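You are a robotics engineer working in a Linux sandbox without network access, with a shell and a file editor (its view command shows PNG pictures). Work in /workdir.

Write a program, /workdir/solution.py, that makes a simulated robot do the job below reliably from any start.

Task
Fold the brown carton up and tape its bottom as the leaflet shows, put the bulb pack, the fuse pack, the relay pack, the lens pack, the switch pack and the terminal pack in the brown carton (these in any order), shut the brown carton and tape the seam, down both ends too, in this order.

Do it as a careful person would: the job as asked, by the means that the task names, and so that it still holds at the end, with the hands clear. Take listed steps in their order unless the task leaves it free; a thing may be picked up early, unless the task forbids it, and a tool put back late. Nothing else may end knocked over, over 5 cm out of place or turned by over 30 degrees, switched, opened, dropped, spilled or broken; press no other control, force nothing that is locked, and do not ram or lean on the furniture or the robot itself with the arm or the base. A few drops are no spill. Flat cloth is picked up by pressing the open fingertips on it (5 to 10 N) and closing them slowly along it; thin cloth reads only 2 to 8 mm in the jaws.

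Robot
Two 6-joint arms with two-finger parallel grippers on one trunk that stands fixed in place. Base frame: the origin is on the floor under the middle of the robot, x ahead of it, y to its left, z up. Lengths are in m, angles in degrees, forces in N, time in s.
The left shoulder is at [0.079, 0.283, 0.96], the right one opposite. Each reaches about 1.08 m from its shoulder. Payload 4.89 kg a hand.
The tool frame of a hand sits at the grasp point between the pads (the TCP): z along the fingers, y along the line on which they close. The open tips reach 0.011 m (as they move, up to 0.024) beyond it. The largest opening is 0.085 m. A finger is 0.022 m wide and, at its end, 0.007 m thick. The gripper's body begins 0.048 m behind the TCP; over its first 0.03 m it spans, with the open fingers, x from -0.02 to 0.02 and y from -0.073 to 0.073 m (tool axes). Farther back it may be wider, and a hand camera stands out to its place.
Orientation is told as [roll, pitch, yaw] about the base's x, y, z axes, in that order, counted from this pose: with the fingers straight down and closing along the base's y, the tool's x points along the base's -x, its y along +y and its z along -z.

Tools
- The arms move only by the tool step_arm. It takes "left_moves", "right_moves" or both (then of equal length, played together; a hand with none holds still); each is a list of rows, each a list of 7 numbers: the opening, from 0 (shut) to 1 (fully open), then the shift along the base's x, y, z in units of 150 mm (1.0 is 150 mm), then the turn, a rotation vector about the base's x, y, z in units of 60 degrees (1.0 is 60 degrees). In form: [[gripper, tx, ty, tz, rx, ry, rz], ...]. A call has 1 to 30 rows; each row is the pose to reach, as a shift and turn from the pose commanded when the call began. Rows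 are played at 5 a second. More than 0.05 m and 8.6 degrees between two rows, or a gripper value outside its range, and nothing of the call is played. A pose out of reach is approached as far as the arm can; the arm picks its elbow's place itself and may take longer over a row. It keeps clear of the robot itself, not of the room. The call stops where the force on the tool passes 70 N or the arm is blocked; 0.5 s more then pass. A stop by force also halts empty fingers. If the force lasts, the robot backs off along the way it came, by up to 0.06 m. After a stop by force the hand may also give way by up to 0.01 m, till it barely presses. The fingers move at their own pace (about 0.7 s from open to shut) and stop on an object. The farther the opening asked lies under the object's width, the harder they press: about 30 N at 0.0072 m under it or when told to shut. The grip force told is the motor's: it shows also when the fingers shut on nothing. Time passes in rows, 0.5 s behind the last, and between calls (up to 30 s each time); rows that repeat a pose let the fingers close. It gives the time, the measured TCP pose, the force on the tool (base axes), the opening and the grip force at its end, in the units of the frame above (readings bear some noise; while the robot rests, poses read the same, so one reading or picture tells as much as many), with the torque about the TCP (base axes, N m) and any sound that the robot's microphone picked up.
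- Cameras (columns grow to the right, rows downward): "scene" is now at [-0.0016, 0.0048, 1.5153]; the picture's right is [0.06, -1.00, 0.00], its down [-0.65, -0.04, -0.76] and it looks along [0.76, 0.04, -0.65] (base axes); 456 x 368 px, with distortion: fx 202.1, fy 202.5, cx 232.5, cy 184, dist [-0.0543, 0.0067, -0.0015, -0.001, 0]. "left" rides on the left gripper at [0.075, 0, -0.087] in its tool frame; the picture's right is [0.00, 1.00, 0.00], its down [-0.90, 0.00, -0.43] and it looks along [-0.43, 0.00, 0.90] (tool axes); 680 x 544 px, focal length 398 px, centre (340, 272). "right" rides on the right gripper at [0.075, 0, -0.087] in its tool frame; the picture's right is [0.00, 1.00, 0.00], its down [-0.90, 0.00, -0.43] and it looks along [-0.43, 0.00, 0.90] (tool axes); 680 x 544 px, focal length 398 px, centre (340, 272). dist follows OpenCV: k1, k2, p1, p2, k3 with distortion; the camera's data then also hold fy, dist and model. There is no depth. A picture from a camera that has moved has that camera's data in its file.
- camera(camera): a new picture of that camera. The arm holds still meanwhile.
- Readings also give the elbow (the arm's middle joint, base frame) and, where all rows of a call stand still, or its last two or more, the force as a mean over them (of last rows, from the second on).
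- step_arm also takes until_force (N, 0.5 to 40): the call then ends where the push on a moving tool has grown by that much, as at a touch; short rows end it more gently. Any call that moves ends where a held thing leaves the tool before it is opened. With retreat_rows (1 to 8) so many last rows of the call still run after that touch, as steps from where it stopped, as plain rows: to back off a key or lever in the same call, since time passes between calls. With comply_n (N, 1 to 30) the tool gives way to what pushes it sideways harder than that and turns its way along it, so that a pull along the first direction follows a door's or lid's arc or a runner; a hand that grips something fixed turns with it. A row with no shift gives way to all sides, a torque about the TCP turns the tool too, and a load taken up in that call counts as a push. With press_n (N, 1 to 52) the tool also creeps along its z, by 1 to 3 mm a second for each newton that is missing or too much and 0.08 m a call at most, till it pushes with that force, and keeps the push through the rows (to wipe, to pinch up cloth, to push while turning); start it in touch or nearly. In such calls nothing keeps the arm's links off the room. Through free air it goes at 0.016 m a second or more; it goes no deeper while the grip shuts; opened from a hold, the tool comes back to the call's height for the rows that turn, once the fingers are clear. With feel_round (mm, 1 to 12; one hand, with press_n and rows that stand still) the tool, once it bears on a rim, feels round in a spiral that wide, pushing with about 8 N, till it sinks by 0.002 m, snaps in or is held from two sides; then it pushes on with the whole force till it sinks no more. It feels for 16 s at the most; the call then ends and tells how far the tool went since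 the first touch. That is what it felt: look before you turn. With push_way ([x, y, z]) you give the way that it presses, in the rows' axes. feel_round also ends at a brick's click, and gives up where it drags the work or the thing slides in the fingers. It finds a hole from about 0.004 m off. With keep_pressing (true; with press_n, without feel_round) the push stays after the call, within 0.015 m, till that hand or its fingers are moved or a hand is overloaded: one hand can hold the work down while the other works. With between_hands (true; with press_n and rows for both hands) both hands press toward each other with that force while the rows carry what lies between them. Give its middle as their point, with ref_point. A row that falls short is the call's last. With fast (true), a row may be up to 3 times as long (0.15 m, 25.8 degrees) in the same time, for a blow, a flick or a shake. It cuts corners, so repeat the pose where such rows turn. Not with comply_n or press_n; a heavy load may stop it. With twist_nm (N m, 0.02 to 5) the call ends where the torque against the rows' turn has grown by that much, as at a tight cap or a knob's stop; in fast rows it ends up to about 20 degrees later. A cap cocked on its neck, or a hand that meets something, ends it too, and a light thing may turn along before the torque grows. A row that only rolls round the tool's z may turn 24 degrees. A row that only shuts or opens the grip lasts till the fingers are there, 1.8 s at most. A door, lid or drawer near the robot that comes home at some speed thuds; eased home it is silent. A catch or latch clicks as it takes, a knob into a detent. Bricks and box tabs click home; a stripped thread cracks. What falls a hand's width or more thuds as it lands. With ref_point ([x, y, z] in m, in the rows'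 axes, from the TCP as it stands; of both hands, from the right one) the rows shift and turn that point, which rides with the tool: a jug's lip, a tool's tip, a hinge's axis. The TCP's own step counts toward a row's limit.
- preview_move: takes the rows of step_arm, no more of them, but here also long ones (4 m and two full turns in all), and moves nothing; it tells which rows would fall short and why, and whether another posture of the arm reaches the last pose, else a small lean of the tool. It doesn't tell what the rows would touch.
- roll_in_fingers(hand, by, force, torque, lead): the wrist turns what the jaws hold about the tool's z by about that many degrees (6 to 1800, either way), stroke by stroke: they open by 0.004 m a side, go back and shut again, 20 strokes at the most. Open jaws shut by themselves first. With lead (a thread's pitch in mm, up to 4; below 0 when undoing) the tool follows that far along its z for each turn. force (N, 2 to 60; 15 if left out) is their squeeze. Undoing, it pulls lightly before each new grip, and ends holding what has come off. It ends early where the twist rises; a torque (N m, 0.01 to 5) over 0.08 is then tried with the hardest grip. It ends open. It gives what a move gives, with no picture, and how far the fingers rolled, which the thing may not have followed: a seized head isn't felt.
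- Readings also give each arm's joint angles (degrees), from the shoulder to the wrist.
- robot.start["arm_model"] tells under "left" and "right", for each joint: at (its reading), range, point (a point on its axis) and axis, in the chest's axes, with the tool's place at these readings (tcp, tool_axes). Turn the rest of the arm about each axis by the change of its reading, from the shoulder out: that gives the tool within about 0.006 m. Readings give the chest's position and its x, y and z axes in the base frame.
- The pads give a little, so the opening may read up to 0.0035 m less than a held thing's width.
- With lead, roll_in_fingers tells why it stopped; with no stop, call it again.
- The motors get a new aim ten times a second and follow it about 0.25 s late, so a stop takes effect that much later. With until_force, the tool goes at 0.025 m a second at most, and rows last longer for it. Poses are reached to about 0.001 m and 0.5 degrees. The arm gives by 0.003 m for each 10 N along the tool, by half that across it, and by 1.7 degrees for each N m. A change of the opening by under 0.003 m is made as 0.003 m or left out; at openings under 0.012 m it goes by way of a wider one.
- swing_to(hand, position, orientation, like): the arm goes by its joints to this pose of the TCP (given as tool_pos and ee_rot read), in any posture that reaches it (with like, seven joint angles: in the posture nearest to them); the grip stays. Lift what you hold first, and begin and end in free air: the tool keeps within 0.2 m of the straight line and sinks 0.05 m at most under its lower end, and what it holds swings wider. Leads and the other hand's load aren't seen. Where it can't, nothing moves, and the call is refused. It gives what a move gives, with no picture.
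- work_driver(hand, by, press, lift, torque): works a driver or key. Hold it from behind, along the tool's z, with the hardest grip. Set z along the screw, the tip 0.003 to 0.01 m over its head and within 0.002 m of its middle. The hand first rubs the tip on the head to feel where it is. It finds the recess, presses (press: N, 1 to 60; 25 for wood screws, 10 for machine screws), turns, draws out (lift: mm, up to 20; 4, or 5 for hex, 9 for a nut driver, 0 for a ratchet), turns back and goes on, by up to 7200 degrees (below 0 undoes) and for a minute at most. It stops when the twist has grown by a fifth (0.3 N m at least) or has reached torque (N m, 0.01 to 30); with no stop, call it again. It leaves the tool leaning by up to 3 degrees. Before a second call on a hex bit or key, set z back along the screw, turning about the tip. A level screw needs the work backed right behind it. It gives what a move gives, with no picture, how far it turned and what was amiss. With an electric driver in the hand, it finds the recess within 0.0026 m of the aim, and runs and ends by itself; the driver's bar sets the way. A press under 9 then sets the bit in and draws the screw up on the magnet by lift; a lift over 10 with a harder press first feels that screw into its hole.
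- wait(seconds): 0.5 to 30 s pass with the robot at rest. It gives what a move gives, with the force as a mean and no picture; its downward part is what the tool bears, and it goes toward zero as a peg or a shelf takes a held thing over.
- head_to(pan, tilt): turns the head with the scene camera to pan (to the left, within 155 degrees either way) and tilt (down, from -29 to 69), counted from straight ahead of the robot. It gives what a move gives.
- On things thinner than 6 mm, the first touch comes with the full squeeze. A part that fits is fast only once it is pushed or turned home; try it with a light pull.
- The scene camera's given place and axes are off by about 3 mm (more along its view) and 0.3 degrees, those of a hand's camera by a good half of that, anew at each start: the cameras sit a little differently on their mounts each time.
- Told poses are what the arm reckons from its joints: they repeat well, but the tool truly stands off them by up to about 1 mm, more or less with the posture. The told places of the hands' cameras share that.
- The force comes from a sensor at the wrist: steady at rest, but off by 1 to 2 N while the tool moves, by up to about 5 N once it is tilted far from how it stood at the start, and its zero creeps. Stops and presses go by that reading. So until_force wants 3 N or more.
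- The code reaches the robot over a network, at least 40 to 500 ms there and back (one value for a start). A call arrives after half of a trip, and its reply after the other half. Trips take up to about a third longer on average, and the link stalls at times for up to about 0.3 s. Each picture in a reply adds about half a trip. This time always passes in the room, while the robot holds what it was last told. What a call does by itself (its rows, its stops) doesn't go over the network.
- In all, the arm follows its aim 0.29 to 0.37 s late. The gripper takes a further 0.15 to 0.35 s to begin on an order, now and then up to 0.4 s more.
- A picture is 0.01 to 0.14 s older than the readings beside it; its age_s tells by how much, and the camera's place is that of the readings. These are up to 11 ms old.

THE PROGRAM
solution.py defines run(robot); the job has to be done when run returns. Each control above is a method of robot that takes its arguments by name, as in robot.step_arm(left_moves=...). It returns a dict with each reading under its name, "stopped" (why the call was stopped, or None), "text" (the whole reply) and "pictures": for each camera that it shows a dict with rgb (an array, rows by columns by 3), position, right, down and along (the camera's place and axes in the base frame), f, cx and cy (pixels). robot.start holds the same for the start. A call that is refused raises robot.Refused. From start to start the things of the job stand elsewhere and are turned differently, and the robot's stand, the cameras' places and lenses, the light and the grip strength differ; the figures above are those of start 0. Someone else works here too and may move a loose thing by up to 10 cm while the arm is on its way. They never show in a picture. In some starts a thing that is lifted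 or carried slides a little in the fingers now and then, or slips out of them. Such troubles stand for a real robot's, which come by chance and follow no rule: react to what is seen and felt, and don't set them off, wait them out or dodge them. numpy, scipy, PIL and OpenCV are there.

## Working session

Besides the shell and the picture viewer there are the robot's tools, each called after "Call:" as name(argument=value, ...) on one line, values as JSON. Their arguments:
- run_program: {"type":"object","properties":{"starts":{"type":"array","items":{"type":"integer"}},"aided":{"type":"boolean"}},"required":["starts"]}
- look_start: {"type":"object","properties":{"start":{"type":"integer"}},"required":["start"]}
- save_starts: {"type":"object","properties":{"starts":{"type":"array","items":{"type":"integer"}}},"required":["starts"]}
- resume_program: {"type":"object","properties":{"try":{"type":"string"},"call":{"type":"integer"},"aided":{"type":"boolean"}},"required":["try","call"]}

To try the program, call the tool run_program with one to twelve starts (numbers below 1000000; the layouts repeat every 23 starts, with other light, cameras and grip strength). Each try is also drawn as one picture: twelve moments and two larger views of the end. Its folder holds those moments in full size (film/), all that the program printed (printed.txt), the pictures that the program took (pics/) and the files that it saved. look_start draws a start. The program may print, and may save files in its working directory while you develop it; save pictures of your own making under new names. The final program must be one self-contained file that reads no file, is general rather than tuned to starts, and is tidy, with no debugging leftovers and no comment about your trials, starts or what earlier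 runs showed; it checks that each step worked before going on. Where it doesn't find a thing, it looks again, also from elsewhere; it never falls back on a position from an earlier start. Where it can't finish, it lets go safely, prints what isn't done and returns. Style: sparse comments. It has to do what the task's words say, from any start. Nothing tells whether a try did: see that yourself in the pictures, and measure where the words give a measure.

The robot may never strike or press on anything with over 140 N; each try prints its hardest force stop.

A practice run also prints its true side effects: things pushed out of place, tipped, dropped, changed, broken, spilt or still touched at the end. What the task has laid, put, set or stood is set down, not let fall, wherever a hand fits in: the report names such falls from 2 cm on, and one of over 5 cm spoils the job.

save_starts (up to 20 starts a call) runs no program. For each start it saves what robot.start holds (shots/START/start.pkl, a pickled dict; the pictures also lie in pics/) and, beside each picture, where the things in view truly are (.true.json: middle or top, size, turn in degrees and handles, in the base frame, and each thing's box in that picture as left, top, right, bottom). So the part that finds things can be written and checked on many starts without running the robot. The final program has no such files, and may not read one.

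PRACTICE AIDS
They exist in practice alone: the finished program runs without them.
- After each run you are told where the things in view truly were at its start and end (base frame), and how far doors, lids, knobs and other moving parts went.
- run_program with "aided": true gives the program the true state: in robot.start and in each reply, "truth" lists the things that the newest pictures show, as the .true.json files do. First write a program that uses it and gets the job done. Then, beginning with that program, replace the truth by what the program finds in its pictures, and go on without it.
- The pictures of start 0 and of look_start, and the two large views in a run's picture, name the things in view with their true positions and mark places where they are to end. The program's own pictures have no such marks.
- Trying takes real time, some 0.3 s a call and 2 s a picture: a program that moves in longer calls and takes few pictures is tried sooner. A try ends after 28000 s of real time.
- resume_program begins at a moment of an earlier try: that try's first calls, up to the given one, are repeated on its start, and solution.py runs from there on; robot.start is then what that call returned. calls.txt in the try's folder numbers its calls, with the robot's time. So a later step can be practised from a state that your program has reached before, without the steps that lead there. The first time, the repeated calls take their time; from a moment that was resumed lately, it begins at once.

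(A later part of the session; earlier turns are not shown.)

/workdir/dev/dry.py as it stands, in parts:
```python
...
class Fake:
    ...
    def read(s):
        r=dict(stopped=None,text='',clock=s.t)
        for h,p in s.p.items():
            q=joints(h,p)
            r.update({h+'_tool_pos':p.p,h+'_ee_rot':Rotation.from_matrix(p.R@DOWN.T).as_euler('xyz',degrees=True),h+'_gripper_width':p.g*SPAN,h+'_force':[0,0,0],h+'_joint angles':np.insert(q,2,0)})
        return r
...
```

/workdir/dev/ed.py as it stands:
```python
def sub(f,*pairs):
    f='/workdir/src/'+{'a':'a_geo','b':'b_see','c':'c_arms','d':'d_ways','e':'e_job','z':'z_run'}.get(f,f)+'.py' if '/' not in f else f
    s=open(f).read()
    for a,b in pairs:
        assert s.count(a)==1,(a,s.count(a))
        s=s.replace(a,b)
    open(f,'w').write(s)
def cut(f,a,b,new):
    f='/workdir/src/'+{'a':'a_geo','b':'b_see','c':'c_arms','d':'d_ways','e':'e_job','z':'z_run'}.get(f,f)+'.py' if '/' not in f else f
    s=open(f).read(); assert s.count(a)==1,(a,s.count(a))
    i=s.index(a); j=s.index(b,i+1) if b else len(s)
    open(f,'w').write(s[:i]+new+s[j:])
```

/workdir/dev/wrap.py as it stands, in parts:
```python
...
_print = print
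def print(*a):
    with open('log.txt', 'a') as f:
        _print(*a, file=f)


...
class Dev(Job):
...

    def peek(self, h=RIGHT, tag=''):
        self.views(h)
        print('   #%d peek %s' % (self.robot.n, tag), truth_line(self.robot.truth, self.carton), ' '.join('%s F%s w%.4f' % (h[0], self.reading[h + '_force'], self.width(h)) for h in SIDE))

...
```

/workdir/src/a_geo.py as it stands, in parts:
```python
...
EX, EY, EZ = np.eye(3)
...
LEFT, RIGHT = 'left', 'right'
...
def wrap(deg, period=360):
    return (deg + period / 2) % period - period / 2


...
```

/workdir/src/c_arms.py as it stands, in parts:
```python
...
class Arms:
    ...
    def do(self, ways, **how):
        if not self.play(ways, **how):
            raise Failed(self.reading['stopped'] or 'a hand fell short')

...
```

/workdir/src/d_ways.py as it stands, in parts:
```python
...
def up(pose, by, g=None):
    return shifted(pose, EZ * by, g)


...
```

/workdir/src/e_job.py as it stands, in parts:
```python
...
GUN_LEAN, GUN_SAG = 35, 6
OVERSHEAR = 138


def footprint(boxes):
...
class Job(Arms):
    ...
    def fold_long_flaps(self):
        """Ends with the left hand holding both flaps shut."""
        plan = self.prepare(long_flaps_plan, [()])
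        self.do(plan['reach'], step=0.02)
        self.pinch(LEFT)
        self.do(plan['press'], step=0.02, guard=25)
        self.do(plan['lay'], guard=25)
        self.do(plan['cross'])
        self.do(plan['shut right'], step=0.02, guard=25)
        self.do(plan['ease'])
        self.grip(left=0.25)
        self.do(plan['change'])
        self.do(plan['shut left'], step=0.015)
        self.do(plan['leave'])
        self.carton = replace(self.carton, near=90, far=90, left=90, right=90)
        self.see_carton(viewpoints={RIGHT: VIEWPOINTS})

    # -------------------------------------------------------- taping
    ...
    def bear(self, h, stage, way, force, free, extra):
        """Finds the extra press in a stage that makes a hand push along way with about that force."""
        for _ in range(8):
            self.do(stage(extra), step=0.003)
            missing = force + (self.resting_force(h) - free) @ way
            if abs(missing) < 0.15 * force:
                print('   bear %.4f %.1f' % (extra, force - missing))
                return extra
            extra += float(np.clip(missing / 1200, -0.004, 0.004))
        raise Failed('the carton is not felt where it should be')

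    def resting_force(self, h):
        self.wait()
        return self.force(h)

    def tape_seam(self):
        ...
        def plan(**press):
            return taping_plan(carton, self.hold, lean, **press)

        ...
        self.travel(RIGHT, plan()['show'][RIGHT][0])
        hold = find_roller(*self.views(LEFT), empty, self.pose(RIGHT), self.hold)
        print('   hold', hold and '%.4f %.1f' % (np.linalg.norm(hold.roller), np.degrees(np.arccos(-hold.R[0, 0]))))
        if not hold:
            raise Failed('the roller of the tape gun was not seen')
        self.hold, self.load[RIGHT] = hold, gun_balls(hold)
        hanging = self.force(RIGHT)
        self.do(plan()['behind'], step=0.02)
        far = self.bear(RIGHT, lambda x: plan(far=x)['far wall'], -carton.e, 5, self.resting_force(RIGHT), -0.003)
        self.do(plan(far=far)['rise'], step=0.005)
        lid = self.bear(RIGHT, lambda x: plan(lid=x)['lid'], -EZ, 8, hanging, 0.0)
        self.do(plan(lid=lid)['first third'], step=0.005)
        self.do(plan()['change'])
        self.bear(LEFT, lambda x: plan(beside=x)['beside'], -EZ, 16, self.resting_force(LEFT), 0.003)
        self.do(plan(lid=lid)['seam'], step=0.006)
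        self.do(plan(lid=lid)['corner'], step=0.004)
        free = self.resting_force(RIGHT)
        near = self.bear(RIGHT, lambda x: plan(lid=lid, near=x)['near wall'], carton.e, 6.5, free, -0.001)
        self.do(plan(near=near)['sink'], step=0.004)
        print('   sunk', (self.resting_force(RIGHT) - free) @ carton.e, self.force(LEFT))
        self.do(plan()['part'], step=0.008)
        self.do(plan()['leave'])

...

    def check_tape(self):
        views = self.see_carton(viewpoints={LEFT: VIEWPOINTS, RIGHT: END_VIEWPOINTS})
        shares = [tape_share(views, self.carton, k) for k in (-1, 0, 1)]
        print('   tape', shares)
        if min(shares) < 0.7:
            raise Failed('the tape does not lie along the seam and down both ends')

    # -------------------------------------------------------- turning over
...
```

View /tmp/m.png

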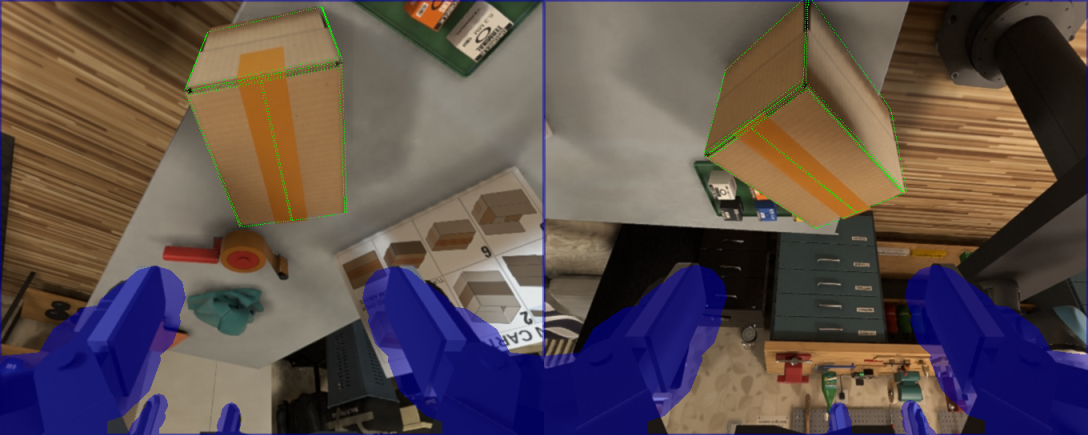

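```bash
cd /workdir; cat > /tmp/p1.py <<'EOF'
exec(open('/workdir/dev/ed.py').read())
sub('e',("""        self.do(plan['change'])
        self.do(plan['shut left'], step=0.015)
        self.do(plan['leave'])
""","""        self.do(plan['change'])
        free = self.resting_force(LEFT)
        self.do(plan['shut left'], step=0.015)
        self.do(plan['leave'])
        self.bear(LEFT, lambda x: {LEFT: [up(plan['shut left'][LEFT][-1], -x)]}, -EZ, HOLDING, free, 0.003)
"""),
("-carton.e, 5, self.resting_force(RIGHT), -0.003)","-carton.e, ROLLING, self.resting_force(RIGHT), -0.003)"),
("-EZ, 8, hanging, 0.0)","-EZ, ROLLING, hanging, 0.0)"),
("-EZ, 16, self.resting_force(LEFT), 0.003)","-EZ, HOLDING, self.resting_force(LEFT), 0.004)"),
("carton.e, 6.5, free, -0.001)","carton.e, ROLLING, free, -0.001)"),
("OVERSHEAR = 138\n","OVERSHEAR = 138\nHOLDING, ROLLING = 19, 7.5\n"),
("""            if abs(missing) < 0.15 * force:
                print('   bear %.4f %.1f' % (extra, force - missing))
""","""            print('   bear %.4f %.1f' % (extra, force - missing))
            if -0.25 * force < missing < 0.1 * force:
"""))
EOF
python3 /tmp/p1.py; ls runs/039_start1; cat runs/039_start1/log.txt | head -40
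```

```text
calls.txt
film.png
fit_030.pkl
fit_046.pkl
fit_059.pkl
fit_078.pkl
fit_132.pkl
log.txt
printed.txt
solution.py
state_005.pkl
state_030.pkl
state_046.pkl
state_059.pkl
state_078.pkl
state_089.pkl
state_120.pkl
state_132.pkl
stay_011.pkl
stay_035.pkl
stay_052.pkl
stay_064.pkl
view_004.pkl
view_005.pkl
view_010.pkl
view_011.pkl
view_029.pkl
view_030.pkl
view_034.pkl
view_035.pkl
view_045.pkl
view_046.pkl
view_051.pkl
view_052.pkl
view_058.pkl
view_059.pkl
view_063.pkl
view_064.pkl
view_078.pkl
view_082.pkl
view_085.pkl
view_091.pkl
view_095.pkl
view_131.pkl
view_132.pkl
== #5 t12 stand_carton fla(0.7369 -0.2529 -110.6 c90 n0 f0 r0 l0)
   #11 stays q0.87
   #17 stopped in row 14 (left hand): the held thing left the tool; the commanded pose is now the measured one
   #30 see inv(0.6790 -0.1733 -48.0 c32 n0 f0 r0 l0) q0.88 err e0.6 f0.1 yaw-0.0 bbf=-2 fbf=1 lbf=0 ltf=-1 lw=32 rbf=-1
== #30 t86 square_carton inv(0.6790 -0.1733 -48.0 c32 n0 f0 r0 l0)
   #35 stays q0.76
   #46 see inv(0.6854 -0.1804 -47.2 c89 n-0 f0 r0 l-1) q0.86 err e-0.2 f0.7 yaw0.8 bbf=-2 fbf=1 lbf=-0 ltf=-1 lw=90 rbf=0
== #46 t125 fold_short_flaps inv(0.6854 -0.1804 -47.2 c90 n-0 f0 r0 l-1)
   #52 stays q0.85
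   #59 see inv(0.6820 -0.1775 -47.4 c90 n59 f59 r0 l-1) q0.82 err e-1.7 f-0.4 yaw0.6 bbf=-2 fbf=1 lbf=58 ltf=-1 lw=90 rbf=60
== #59 t162 fold_long_flaps inv(0.6820 -0.1775 -47.4 c90 n59 f59 r0 l-1)
   #64 stays q0.71
   #78 see inv(0.6829 -0.1781 -47.0 c90 n90 f90 r90 l90) q0.76 err e-1.1 f0.9 yaw0.0 bbf=86 fbf=90 lbf=90 ltf=-1 lw=90 rbf=90
== #78 t209 take_gun inv(0.6829 -0.1781 -47.0 c90 n90 f90 r90 l90)
   gun (0.7306 -0.6034 27.0) 0.9362960572573008
   gun 0.8535779597633384
== #89 t239 tape_seam inv(0.6829 -0.1781 -47.0 c90 n90 f90 r90 l90)
   hold 0.1936 35.7
   bear -0.0020
   bear 0.0000
   #107 stopped in row 3 (left hand): the held thing left the tool; the commanded pose is now the measured one
   bear -0.0020
== #120 t317 put_gun_back inv(0.6829 -0.1781 -47.0 c90 n90 f90 r90 l90)
   #132 see inv(0.6848 -0.1755 -45.0 c90 n90 f90 r90 l90) q0.88 err e-0.4 f-1.2 yaw-0.0 bbf=90 fbf=90 lbf=90 ltf=-1 lw=90 rbf=90 rtf=-1
   tape [0.0, 1.0, 1.0]
   #132 failed l F[0.3, -0.6, 0.1] w0.0853 r F[-1.1, -1.3, -0.6] w0.0853
== #132 t354 end inv(0.6848 -0.1755 -45.0 c90 n90 f90 r90 l90)
```

```bash
cd /workdir; python3 - <<'EOF'
exec(open('/workdir/dev/ed.py').read())
sub('/workdir/dev/wrap.py',("    def peek(self","""    def check_tape(self):
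        try:
            super().check_tape()
        except Failed as e:
            print('   !!', e); _print('tape incomplete')

    def peek(self"""))
EOF
dev/build work
```

```text
1943 lines
```

Call:
run_program(starts=[1,3,4,5], aided=true)

```text
start 1: the program ran to its end; ended at 922 s after 353 calls; force stops 0; side effects: none; picture: runs/041_start1/film.png
truly, at the start (base frame, m): brown carton middle [0.765, -0.181, 0.722], turned -111.0 degrees; bulb pack middle [0.681, 0.128, 0.742], turned -82.0 degrees; brown carton inside top [0.726, -0.166, 0.798], turned -111.0 degrees; fuse pack middle [0.691, 0.042, 0.742], turned -87.0 degrees; relay pack middle [0.761, 0.136, 0.742], turned -83.0 degrees; lens pack middle [0.77, 0.051, 0.742], turned -80.0 degrees; switch pack middle [0.84, 0.145, 0.742], turned -86.0 degrees; terminal pack middle [0.85, 0.06, 0.742], turned -84.0 degrees; brown carton back wall middle [0.712, -0.321, 0.731], turned to 178.0 degrees (shut 90.0, open 0.0); brown carton back bottom flap middle [0.632, -0.291, 0.731], turned to 0.0 degrees (shut 90.0, open 0.0); brown carton back top flap middle [0.793, -0.352, 0.731], turned to 0.0 degrees (shut 90.0, open 0.0); brown carton front bottom flap middle [0.685, -0.151, 0.722], turned to 0.0 degrees (shut 90.0, open 0.0); brown carton left wall middle [0.776, -0.153, 0.728], turned to 2.0 degrees (shut 90.0, open 0.0); brown carton left bottom flap middle [0.699, -0.124, 0.728], turned to 0.0 degrees (shut 90.0, open 0.0); brown carton front top flap middle [0.846, -0.212, 0.722], turned to 0.0 degrees (shut 90.0, open 0.0); brown carton left top flap middle [0.853, -0.182, 0.728], turned to 0.0 degrees (shut 90.0, open 0.0)
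truly, at the end (base frame, m): brown carton middle [0.744, -0.147, 0.77], turned -50.0 degrees; bulb pack middle [0.622, -0.173, 0.745], turned 41.0 degrees; brown carton inside top [0.685, -0.196, 0.728], turned -50.0 degrees; fuse pack middle [0.671, -0.13, 0.745], turned 39.0 degrees; relay pack middle [0.699, -0.266, 0.745], turned 39.0 degrees; lens pack middle [0.749, -0.223, 0.745], turned -137.0 degrees; switch pack middle [0.66, -0.219, 0.742], turned 40.0 degrees; terminal pack middle [0.709, -0.177, 0.742], turned -140.0 degrees; brown carton back top flap middle [0.611, -0.263, 0.849], turned to -36.3 degrees (shut 90.0, open 0.0); brown carton left top flap middle [0.617, -0.115, 0.852], turned to -1.3 degrees (shut 90.0, open 0.0); brown carton right top flap middle [0.755, -0.28, 0.852], turned to -1.3 degrees (shut 90.0, open 0.0); brown carton front top flap middle [0.76, -0.133, 0.85], turned to -34.0 degrees (shut 90.0, open 0.0); brown carton back wall middle [0.628, -0.248, 0.77], turned to 91.3 degrees (shut 90.0, open 0.0); brown carton left wall middle [0.617, -0.116, 0.77], turned to 88.7 degrees (shut 90.0, open 0.0); brown carton right wall middle [0.755, -0.28, 0.77], turned to 88.7 degrees (shut 90.0, open 0.0)
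truly, parts that move: brown carton back wall turns from 90 (shut) to 0 (open) degrees: 178 at the start, 45 to 178 on the way, 91.3 at the end; brown carton back bottom flap turns from 90 (shut) to 0 (open) degrees: 0 at the start, -17.1 to 90.3 on the way, 90 at the end; brown carton back top flap turns from 90 (shut) to 0 (open) degrees: 0 at the start, -40.5 to 3.7 on the way, -36.3 at the end; brown carton front bottom flap turns from 90 (shut) to 0 (open) degrees: 0 at the start, -0.8 to 90.3 on the way, 90 at the end; brown carton left wall turns from 90 (shut) to 0 (open) degrees: 2 at the start, 2 to 135 on the way, 88.7 at the end; brown carton left bottom flap turns from 90 (shut) to 0 (open) degrees: 0 at the start, -0.2 to 91.1 on the way, 89.7 at the end; brown carton front top flap turns from 90 (shut) to 0 (open) degrees: 0 at the start, -34 to 4.2 on the way, -34 at the end; brown carton left top flap turns from 90 (shut) to 0 (open) degrees: 0 at the start, -1.4 to 0 on the way, -1.3 at the end
FAILED #353 Failed('the switch pack was not found') ['work:1772', 'pack_up:1765', 'move_pack:1758', 'set_pack:1752', 'seek_packs:1646']

start 3: the program ran to its end; ended at 1211 s after 456 calls; force stops 0; side effects: none; picture: runs/041_start3/film.png
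truly, at the start (base frame, m): bulb pack middle [0.721, 0.151, 0.742], turned -83.0 degrees; brown carton inside top [0.761, -0.135, 0.798], turned -113.0 degrees; fuse pack middle [0.728, 0.066, 0.742], turned -88.0 degrees; relay pack middle [0.801, 0.158, 0.742], turned -84.0 degrees; lens pack middle [0.807, 0.072, 0.742], turned -81.0 degrees; switch pack middle [0.88, 0.164, 0.742], turned -87.0 degrees; terminal pack middle [0.887, 0.078, 0.742], turned -85.0 degrees; brown carton back bottom flap middle [0.661, -0.256, 0.731], turned to 0.0 degrees (shut 90.0, open 0.0); brown carton back wall middle [0.74, -0.29, 0.731], turned to 178.0 degrees (shut 90.0, open 0.0); brown carton front bottom flap middle [0.72, -0.118, 0.722], turned to 0.0 degrees (shut 90.0, open 0.0); brown carton left bottom flap middle [0.735, -0.092, 0.728], turned to 0.0 degrees (shut 90.0, open 0.0); brown carton back top flap middle [0.82, -0.324, 0.731], turned to 0.0 degrees (shut 90.0, open 0.0); brown carton left wall middle [0.811, -0.124, 0.728], turned to 2.0 degrees (shut 90.0, open 0.0); brown carton front top flap middle [0.879, -0.186, 0.722], turned to 0.0 degrees (shut 90.0, open 0.0); brown carton left top flap middle [0.887, -0.157, 0.728], turned to 0.0 degrees (shut 90.0, open 0.0); green packing tray middle [0.804, 0.115, 0.726], turned -85.0 degrees
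truly, at the end (base frame, m): brown carton middle [0.754, -0.112, 0.77], turned -46.0 degrees
truly, parts that move: brown carton back bottom flap turns from 90 (shut) to 0 (open) degrees: 0 at the start, -14.6 to 90.3 on the way, 90 at the end; brown carton back wall turns from 90 (shut) to 0 (open) degrees: 178 at the start, 45 to 178 on the way, 91.4 at the end; brown carton front bottom flap turns from 90 (shut) to 0 (open) degrees: 0 at the start, 0 to 90.3 on the way, 90 at the end; brown carton left bottom flap turns from 90 (shut) to 0 (open) degrees: 0 at the start, 0 to 92.7 on the way, 89.7 at the end; brown carton back top flap turns from 90 (shut) to 0 (open) degrees: 0 at the start, -58.9 to 90.3 on the way, 90.2 at the end; brown carton left wall turns from 90 (shut) to 0 (open) degrees: 2 at the start, 2 to 135 on the way, 88.5 at the end; brown carton front top flap turns from 90 (shut) to 0 (open) degrees: 0 at the start, -33.2 to 90.1 on the way, 90.1 at the end; brown carton left top flap turns from 90 (shut) to 0 (open) degrees: 0 at the start, -0.4 to 91.9 on the way, 89.9 at the end
OK

start 4: the program ran to its end; ended at 921 s after 388 calls; force stops 0; side effects: post box0 broken; picture: runs/041_start4/film.png
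truly, at the start (base frame, m): bulb pack middle [0.764, 0.164, 0.742], turned -82.0 degrees; brown carton inside top [0.811, -0.128, 0.798], turned -105.0 degrees; fuse pack middle [0.772, 0.079, 0.742], turned -87.0 degrees; relay pack middle [0.844, 0.172, 0.742], turned -83.0 degrees; lens pack middle [0.852, 0.086, 0.742], turned -80.0 degrees; switch pack middle [0.923, 0.18, 0.742], turned -86.0 degrees; terminal pack middle [0.931, 0.094, 0.742], turned -84.0 degrees; brown carton back bottom flap middle [0.73, -0.262, 0.731], turned to 0.0 degrees (shut 90.0, open 0.0); brown carton back wall middle [0.814, -0.284, 0.731], turned to 178.0 degrees (shut 90.0, open 0.0); brown carton back top flap middle [0.897, -0.306, 0.731], turned to 0.0 degrees (shut 90.0, open 0.0); brown carton front bottom flap middle [0.768, -0.117, 0.722], turned to 0.0 degrees (shut 90.0, open 0.0); brown carton left bottom flap middle [0.78, -0.089, 0.728], turned to 0.0 degrees (shut 90.0, open 0.0); brown carton left wall middle [0.859, -0.11, 0.728], turned to 2.0 degrees (shut 90.0, open 0.0); brown carton front top flap middle [0.935, -0.161, 0.722], turned to 0.0 degrees (shut 90.0, open 0.0); brown carton left top flap middle [0.939, -0.131, 0.728], turned to 0.0 degrees (shut 90.0, open 0.0); red tape gun middle [0.889, -0.527, 0.749], turned 8.0 degrees
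truly, at the end (base frame, m): brown carton middle [0.842, -0.108, 0.77], turned -50.0 degrees; bulb pack middle [0.763, 0.164, 0.742], turned -82.0 degrees; brown carton inside top [0.783, -0.157, 0.728], turned -50.0 degrees; fuse pack middle [0.77, -0.094, 0.745], turned 40.0 degrees; relay pack middle [0.844, 0.172, 0.742], turned -83.0 degrees; lens pack middle [0.852, 0.086, 0.742], turned -80.0 degrees; switch pack middle [0.923, 0.18, 0.742], turned -86.0 degrees; terminal pack middle [0.931, 0.094, 0.742], turned -84.0 degrees; green packing tray middle [0.848, 0.129, 0.726], turned -84.0 degrees; brown carton left top flap middle [0.715, -0.075, 0.852], turned to -0.9 degrees (shut 90.0, open 0.0); brown carton left wall middle [0.715, -0.076, 0.77], turned to 88.9 degrees (shut 90.0, open 0.0); brown carton front top flap middle [0.858, -0.094, 0.85], turned to -33.5 degrees (shut 90.0, open 0.0); brown carton left bottom flap middle [0.74, -0.105, 0.726], turned to 89.8 degrees (shut 90.0, open 0.0); brown carton front bottom flap middle [0.813, -0.132, 0.722], turned to 90.1 degrees (shut 90.0, open 0.0); brown carton back bottom flap middle [0.755, -0.183, 0.722], turned to 90.1 degrees (shut 90.0, open 0.0); brown carton right bottom flap middle [0.827, -0.211, 0.726], turned to 89.8 degrees (shut 90.0, open 0.0)
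truly, parts that move: brown carton back bottom flap turns from 90 (shut) to 0 (open) degrees: 0 at the start, -19.3 to 90.3 on the way, 90.1 at the end; brown carton back wall turns from 90 (shut) to 0 (open) degrees: 178 at the start, 45 to 178 on the way, 91.1 at the end; brown carton back top flap turns from 90 (shut) to 0 (open) degrees: 0 at the start, -39.7 to 2.9 on the way, -35.8 at the end; brown carton front bottom flap turns from 90 (shut) to 0 (open) degrees: 0 at the start, 0 to 90.3 on the way, 90.1 at the end; brown carton left bottom flap turns from 90 (shut) to 0 (open) degrees: 0 at the start, -0.1 to 93.4 on the way, 89.8 at the end; brown carton left wall turns from 90 (shut) to 0 (open) degrees: 2 at the start, 2 to 135 on the way, 88.9 at the end; brown carton front top flap turns from 90 (shut) to 0 (open) degrees: 0 at the start, -33.5 to 4.7 on the way, -33.5 at the end; brown carton left top flap turns from 90 (shut) to 0 (open) degrees: 0 at the start, -1 to 0 on the way, -0.9 at the end
FAILED #388 Failed('the packs do not get into the carton') ['work:1772', 'pack_up:1766']

start 5: the program ran to its end; ended at 13 s after 5 calls; force stops 0; side effects: none; picture: runs/041_start5/film.png
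truly, at the start (base frame, m): brown carton middle [0.771, -0.18, 0.722], turned -92.0 degrees; bulb pack middle [0.814, 0.171, 0.742], turned 167.0 degrees; brown carton inside top [0.729, -0.179, 0.798], turned -92.0 degrees; fuse pack middle [0.731, 0.194, 0.742], turned 162.0 degrees; relay pack middle [0.793, 0.094, 0.742], turned 166.0 degrees; lens pack middle [0.71, 0.117, 0.742], turned 169.0 degrees; switch pack middle [0.772, 0.017, 0.742], turned 163.0 degrees; terminal pack middle [0.689, 0.039, 0.742], turned 165.0 degrees; brown carton left bottom flap middle [0.69, -0.147, 0.728], turned to 0.0 degrees (shut 90.0, open 0.0); brown carton front bottom flap middle [0.685, -0.177, 0.722], turned to 0.0 degrees (shut 90.0, open 0.0); brown carton back bottom flap middle [0.679, -0.327, 0.731], turned to 0.0 degrees (shut 90.0, open 0.0); green packing tray middle [0.751, 0.105, 0.726], turned 165.0 degrees; brown carton left wall middle [0.772, -0.15, 0.728], turned to 2.0 degrees (shut 90.0, open 0.0); brown carton back wall middle [0.765, -0.33, 0.731], turned to 178.0 degrees (shut 90.0, open 0.0); brown carton left top flap middle [0.854, -0.153, 0.728], turned to 0.0 degrees (shut 90.0, open 0.0); brown carton front top flap middle [0.857, -0.183, 0.722], turned to 0.0 degrees (shut 90.0, open 0.0)
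truly, at the end (base frame, m): brown carton middle [0.771, -0.18, 0.722], turned -92.0 degrees; bulb pack middle [0.814, 0.171, 0.742], turned 167.0 degrees; brown carton inside top [0.729, -0.179, 0.798], turned -92.0 degrees; fuse pack middle [0.731, 0.194, 0.742], turned 162.0 degrees; relay pack middle [0.793, 0.094, 0.742], turned 166.0 degrees; lens pack middle [0.71, 0.117, 0.742], turned 169.0 degrees; switch pack middle [0.772, 0.017, 0.742], turned 163.0 degrees; terminal pack middle [0.689, 0.039, 0.742], turned 165.0 degrees
truly, parts that move: brown carton left bottom flap turns from 90 (shut) to 0 (open) degrees: 0 at the start, 0 to 0 on the way, 0 at the end; brown carton front bottom flap turns from 90 (shut) to 0 (open) degrees: 0 at the start, 0 to 0 on the way, 0 at the end; brown carton back bottom flap turns from 90 (shut) to 0 (open) degrees: 0 at the start, 0 to 0 on the way, 0 at the end; brown carton left wall turns from 90 (shut) to 0 (open) degrees: 2 at the start, 2 to 2 on the way, 2 at the end; brown carton back wall turns from 90 (shut) to 0 (open) degrees: 178 at the start, 178 to 178 on the way, 178 at the end; brown carton left top flap turns from 90 (shut) to 0 (open) degrees: 0 at the start, 0 to 0 on the way, 0 at the end; brown carton front top flap turns from 90 (shut) to 0 (open) degrees: 0 at the start, 0 to 0 on the way, 0 at the end; brown carton back top flap turns from 90 (shut) to 0 (open) degrees: 0 at the start, 0 to 0 on the way, 0 at the end
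FAILED #5 Failed('there is no room for the arms') ['work:1772', 'stand_carton:1370', 'draw_carton_near:1361', 'choose:737']
```

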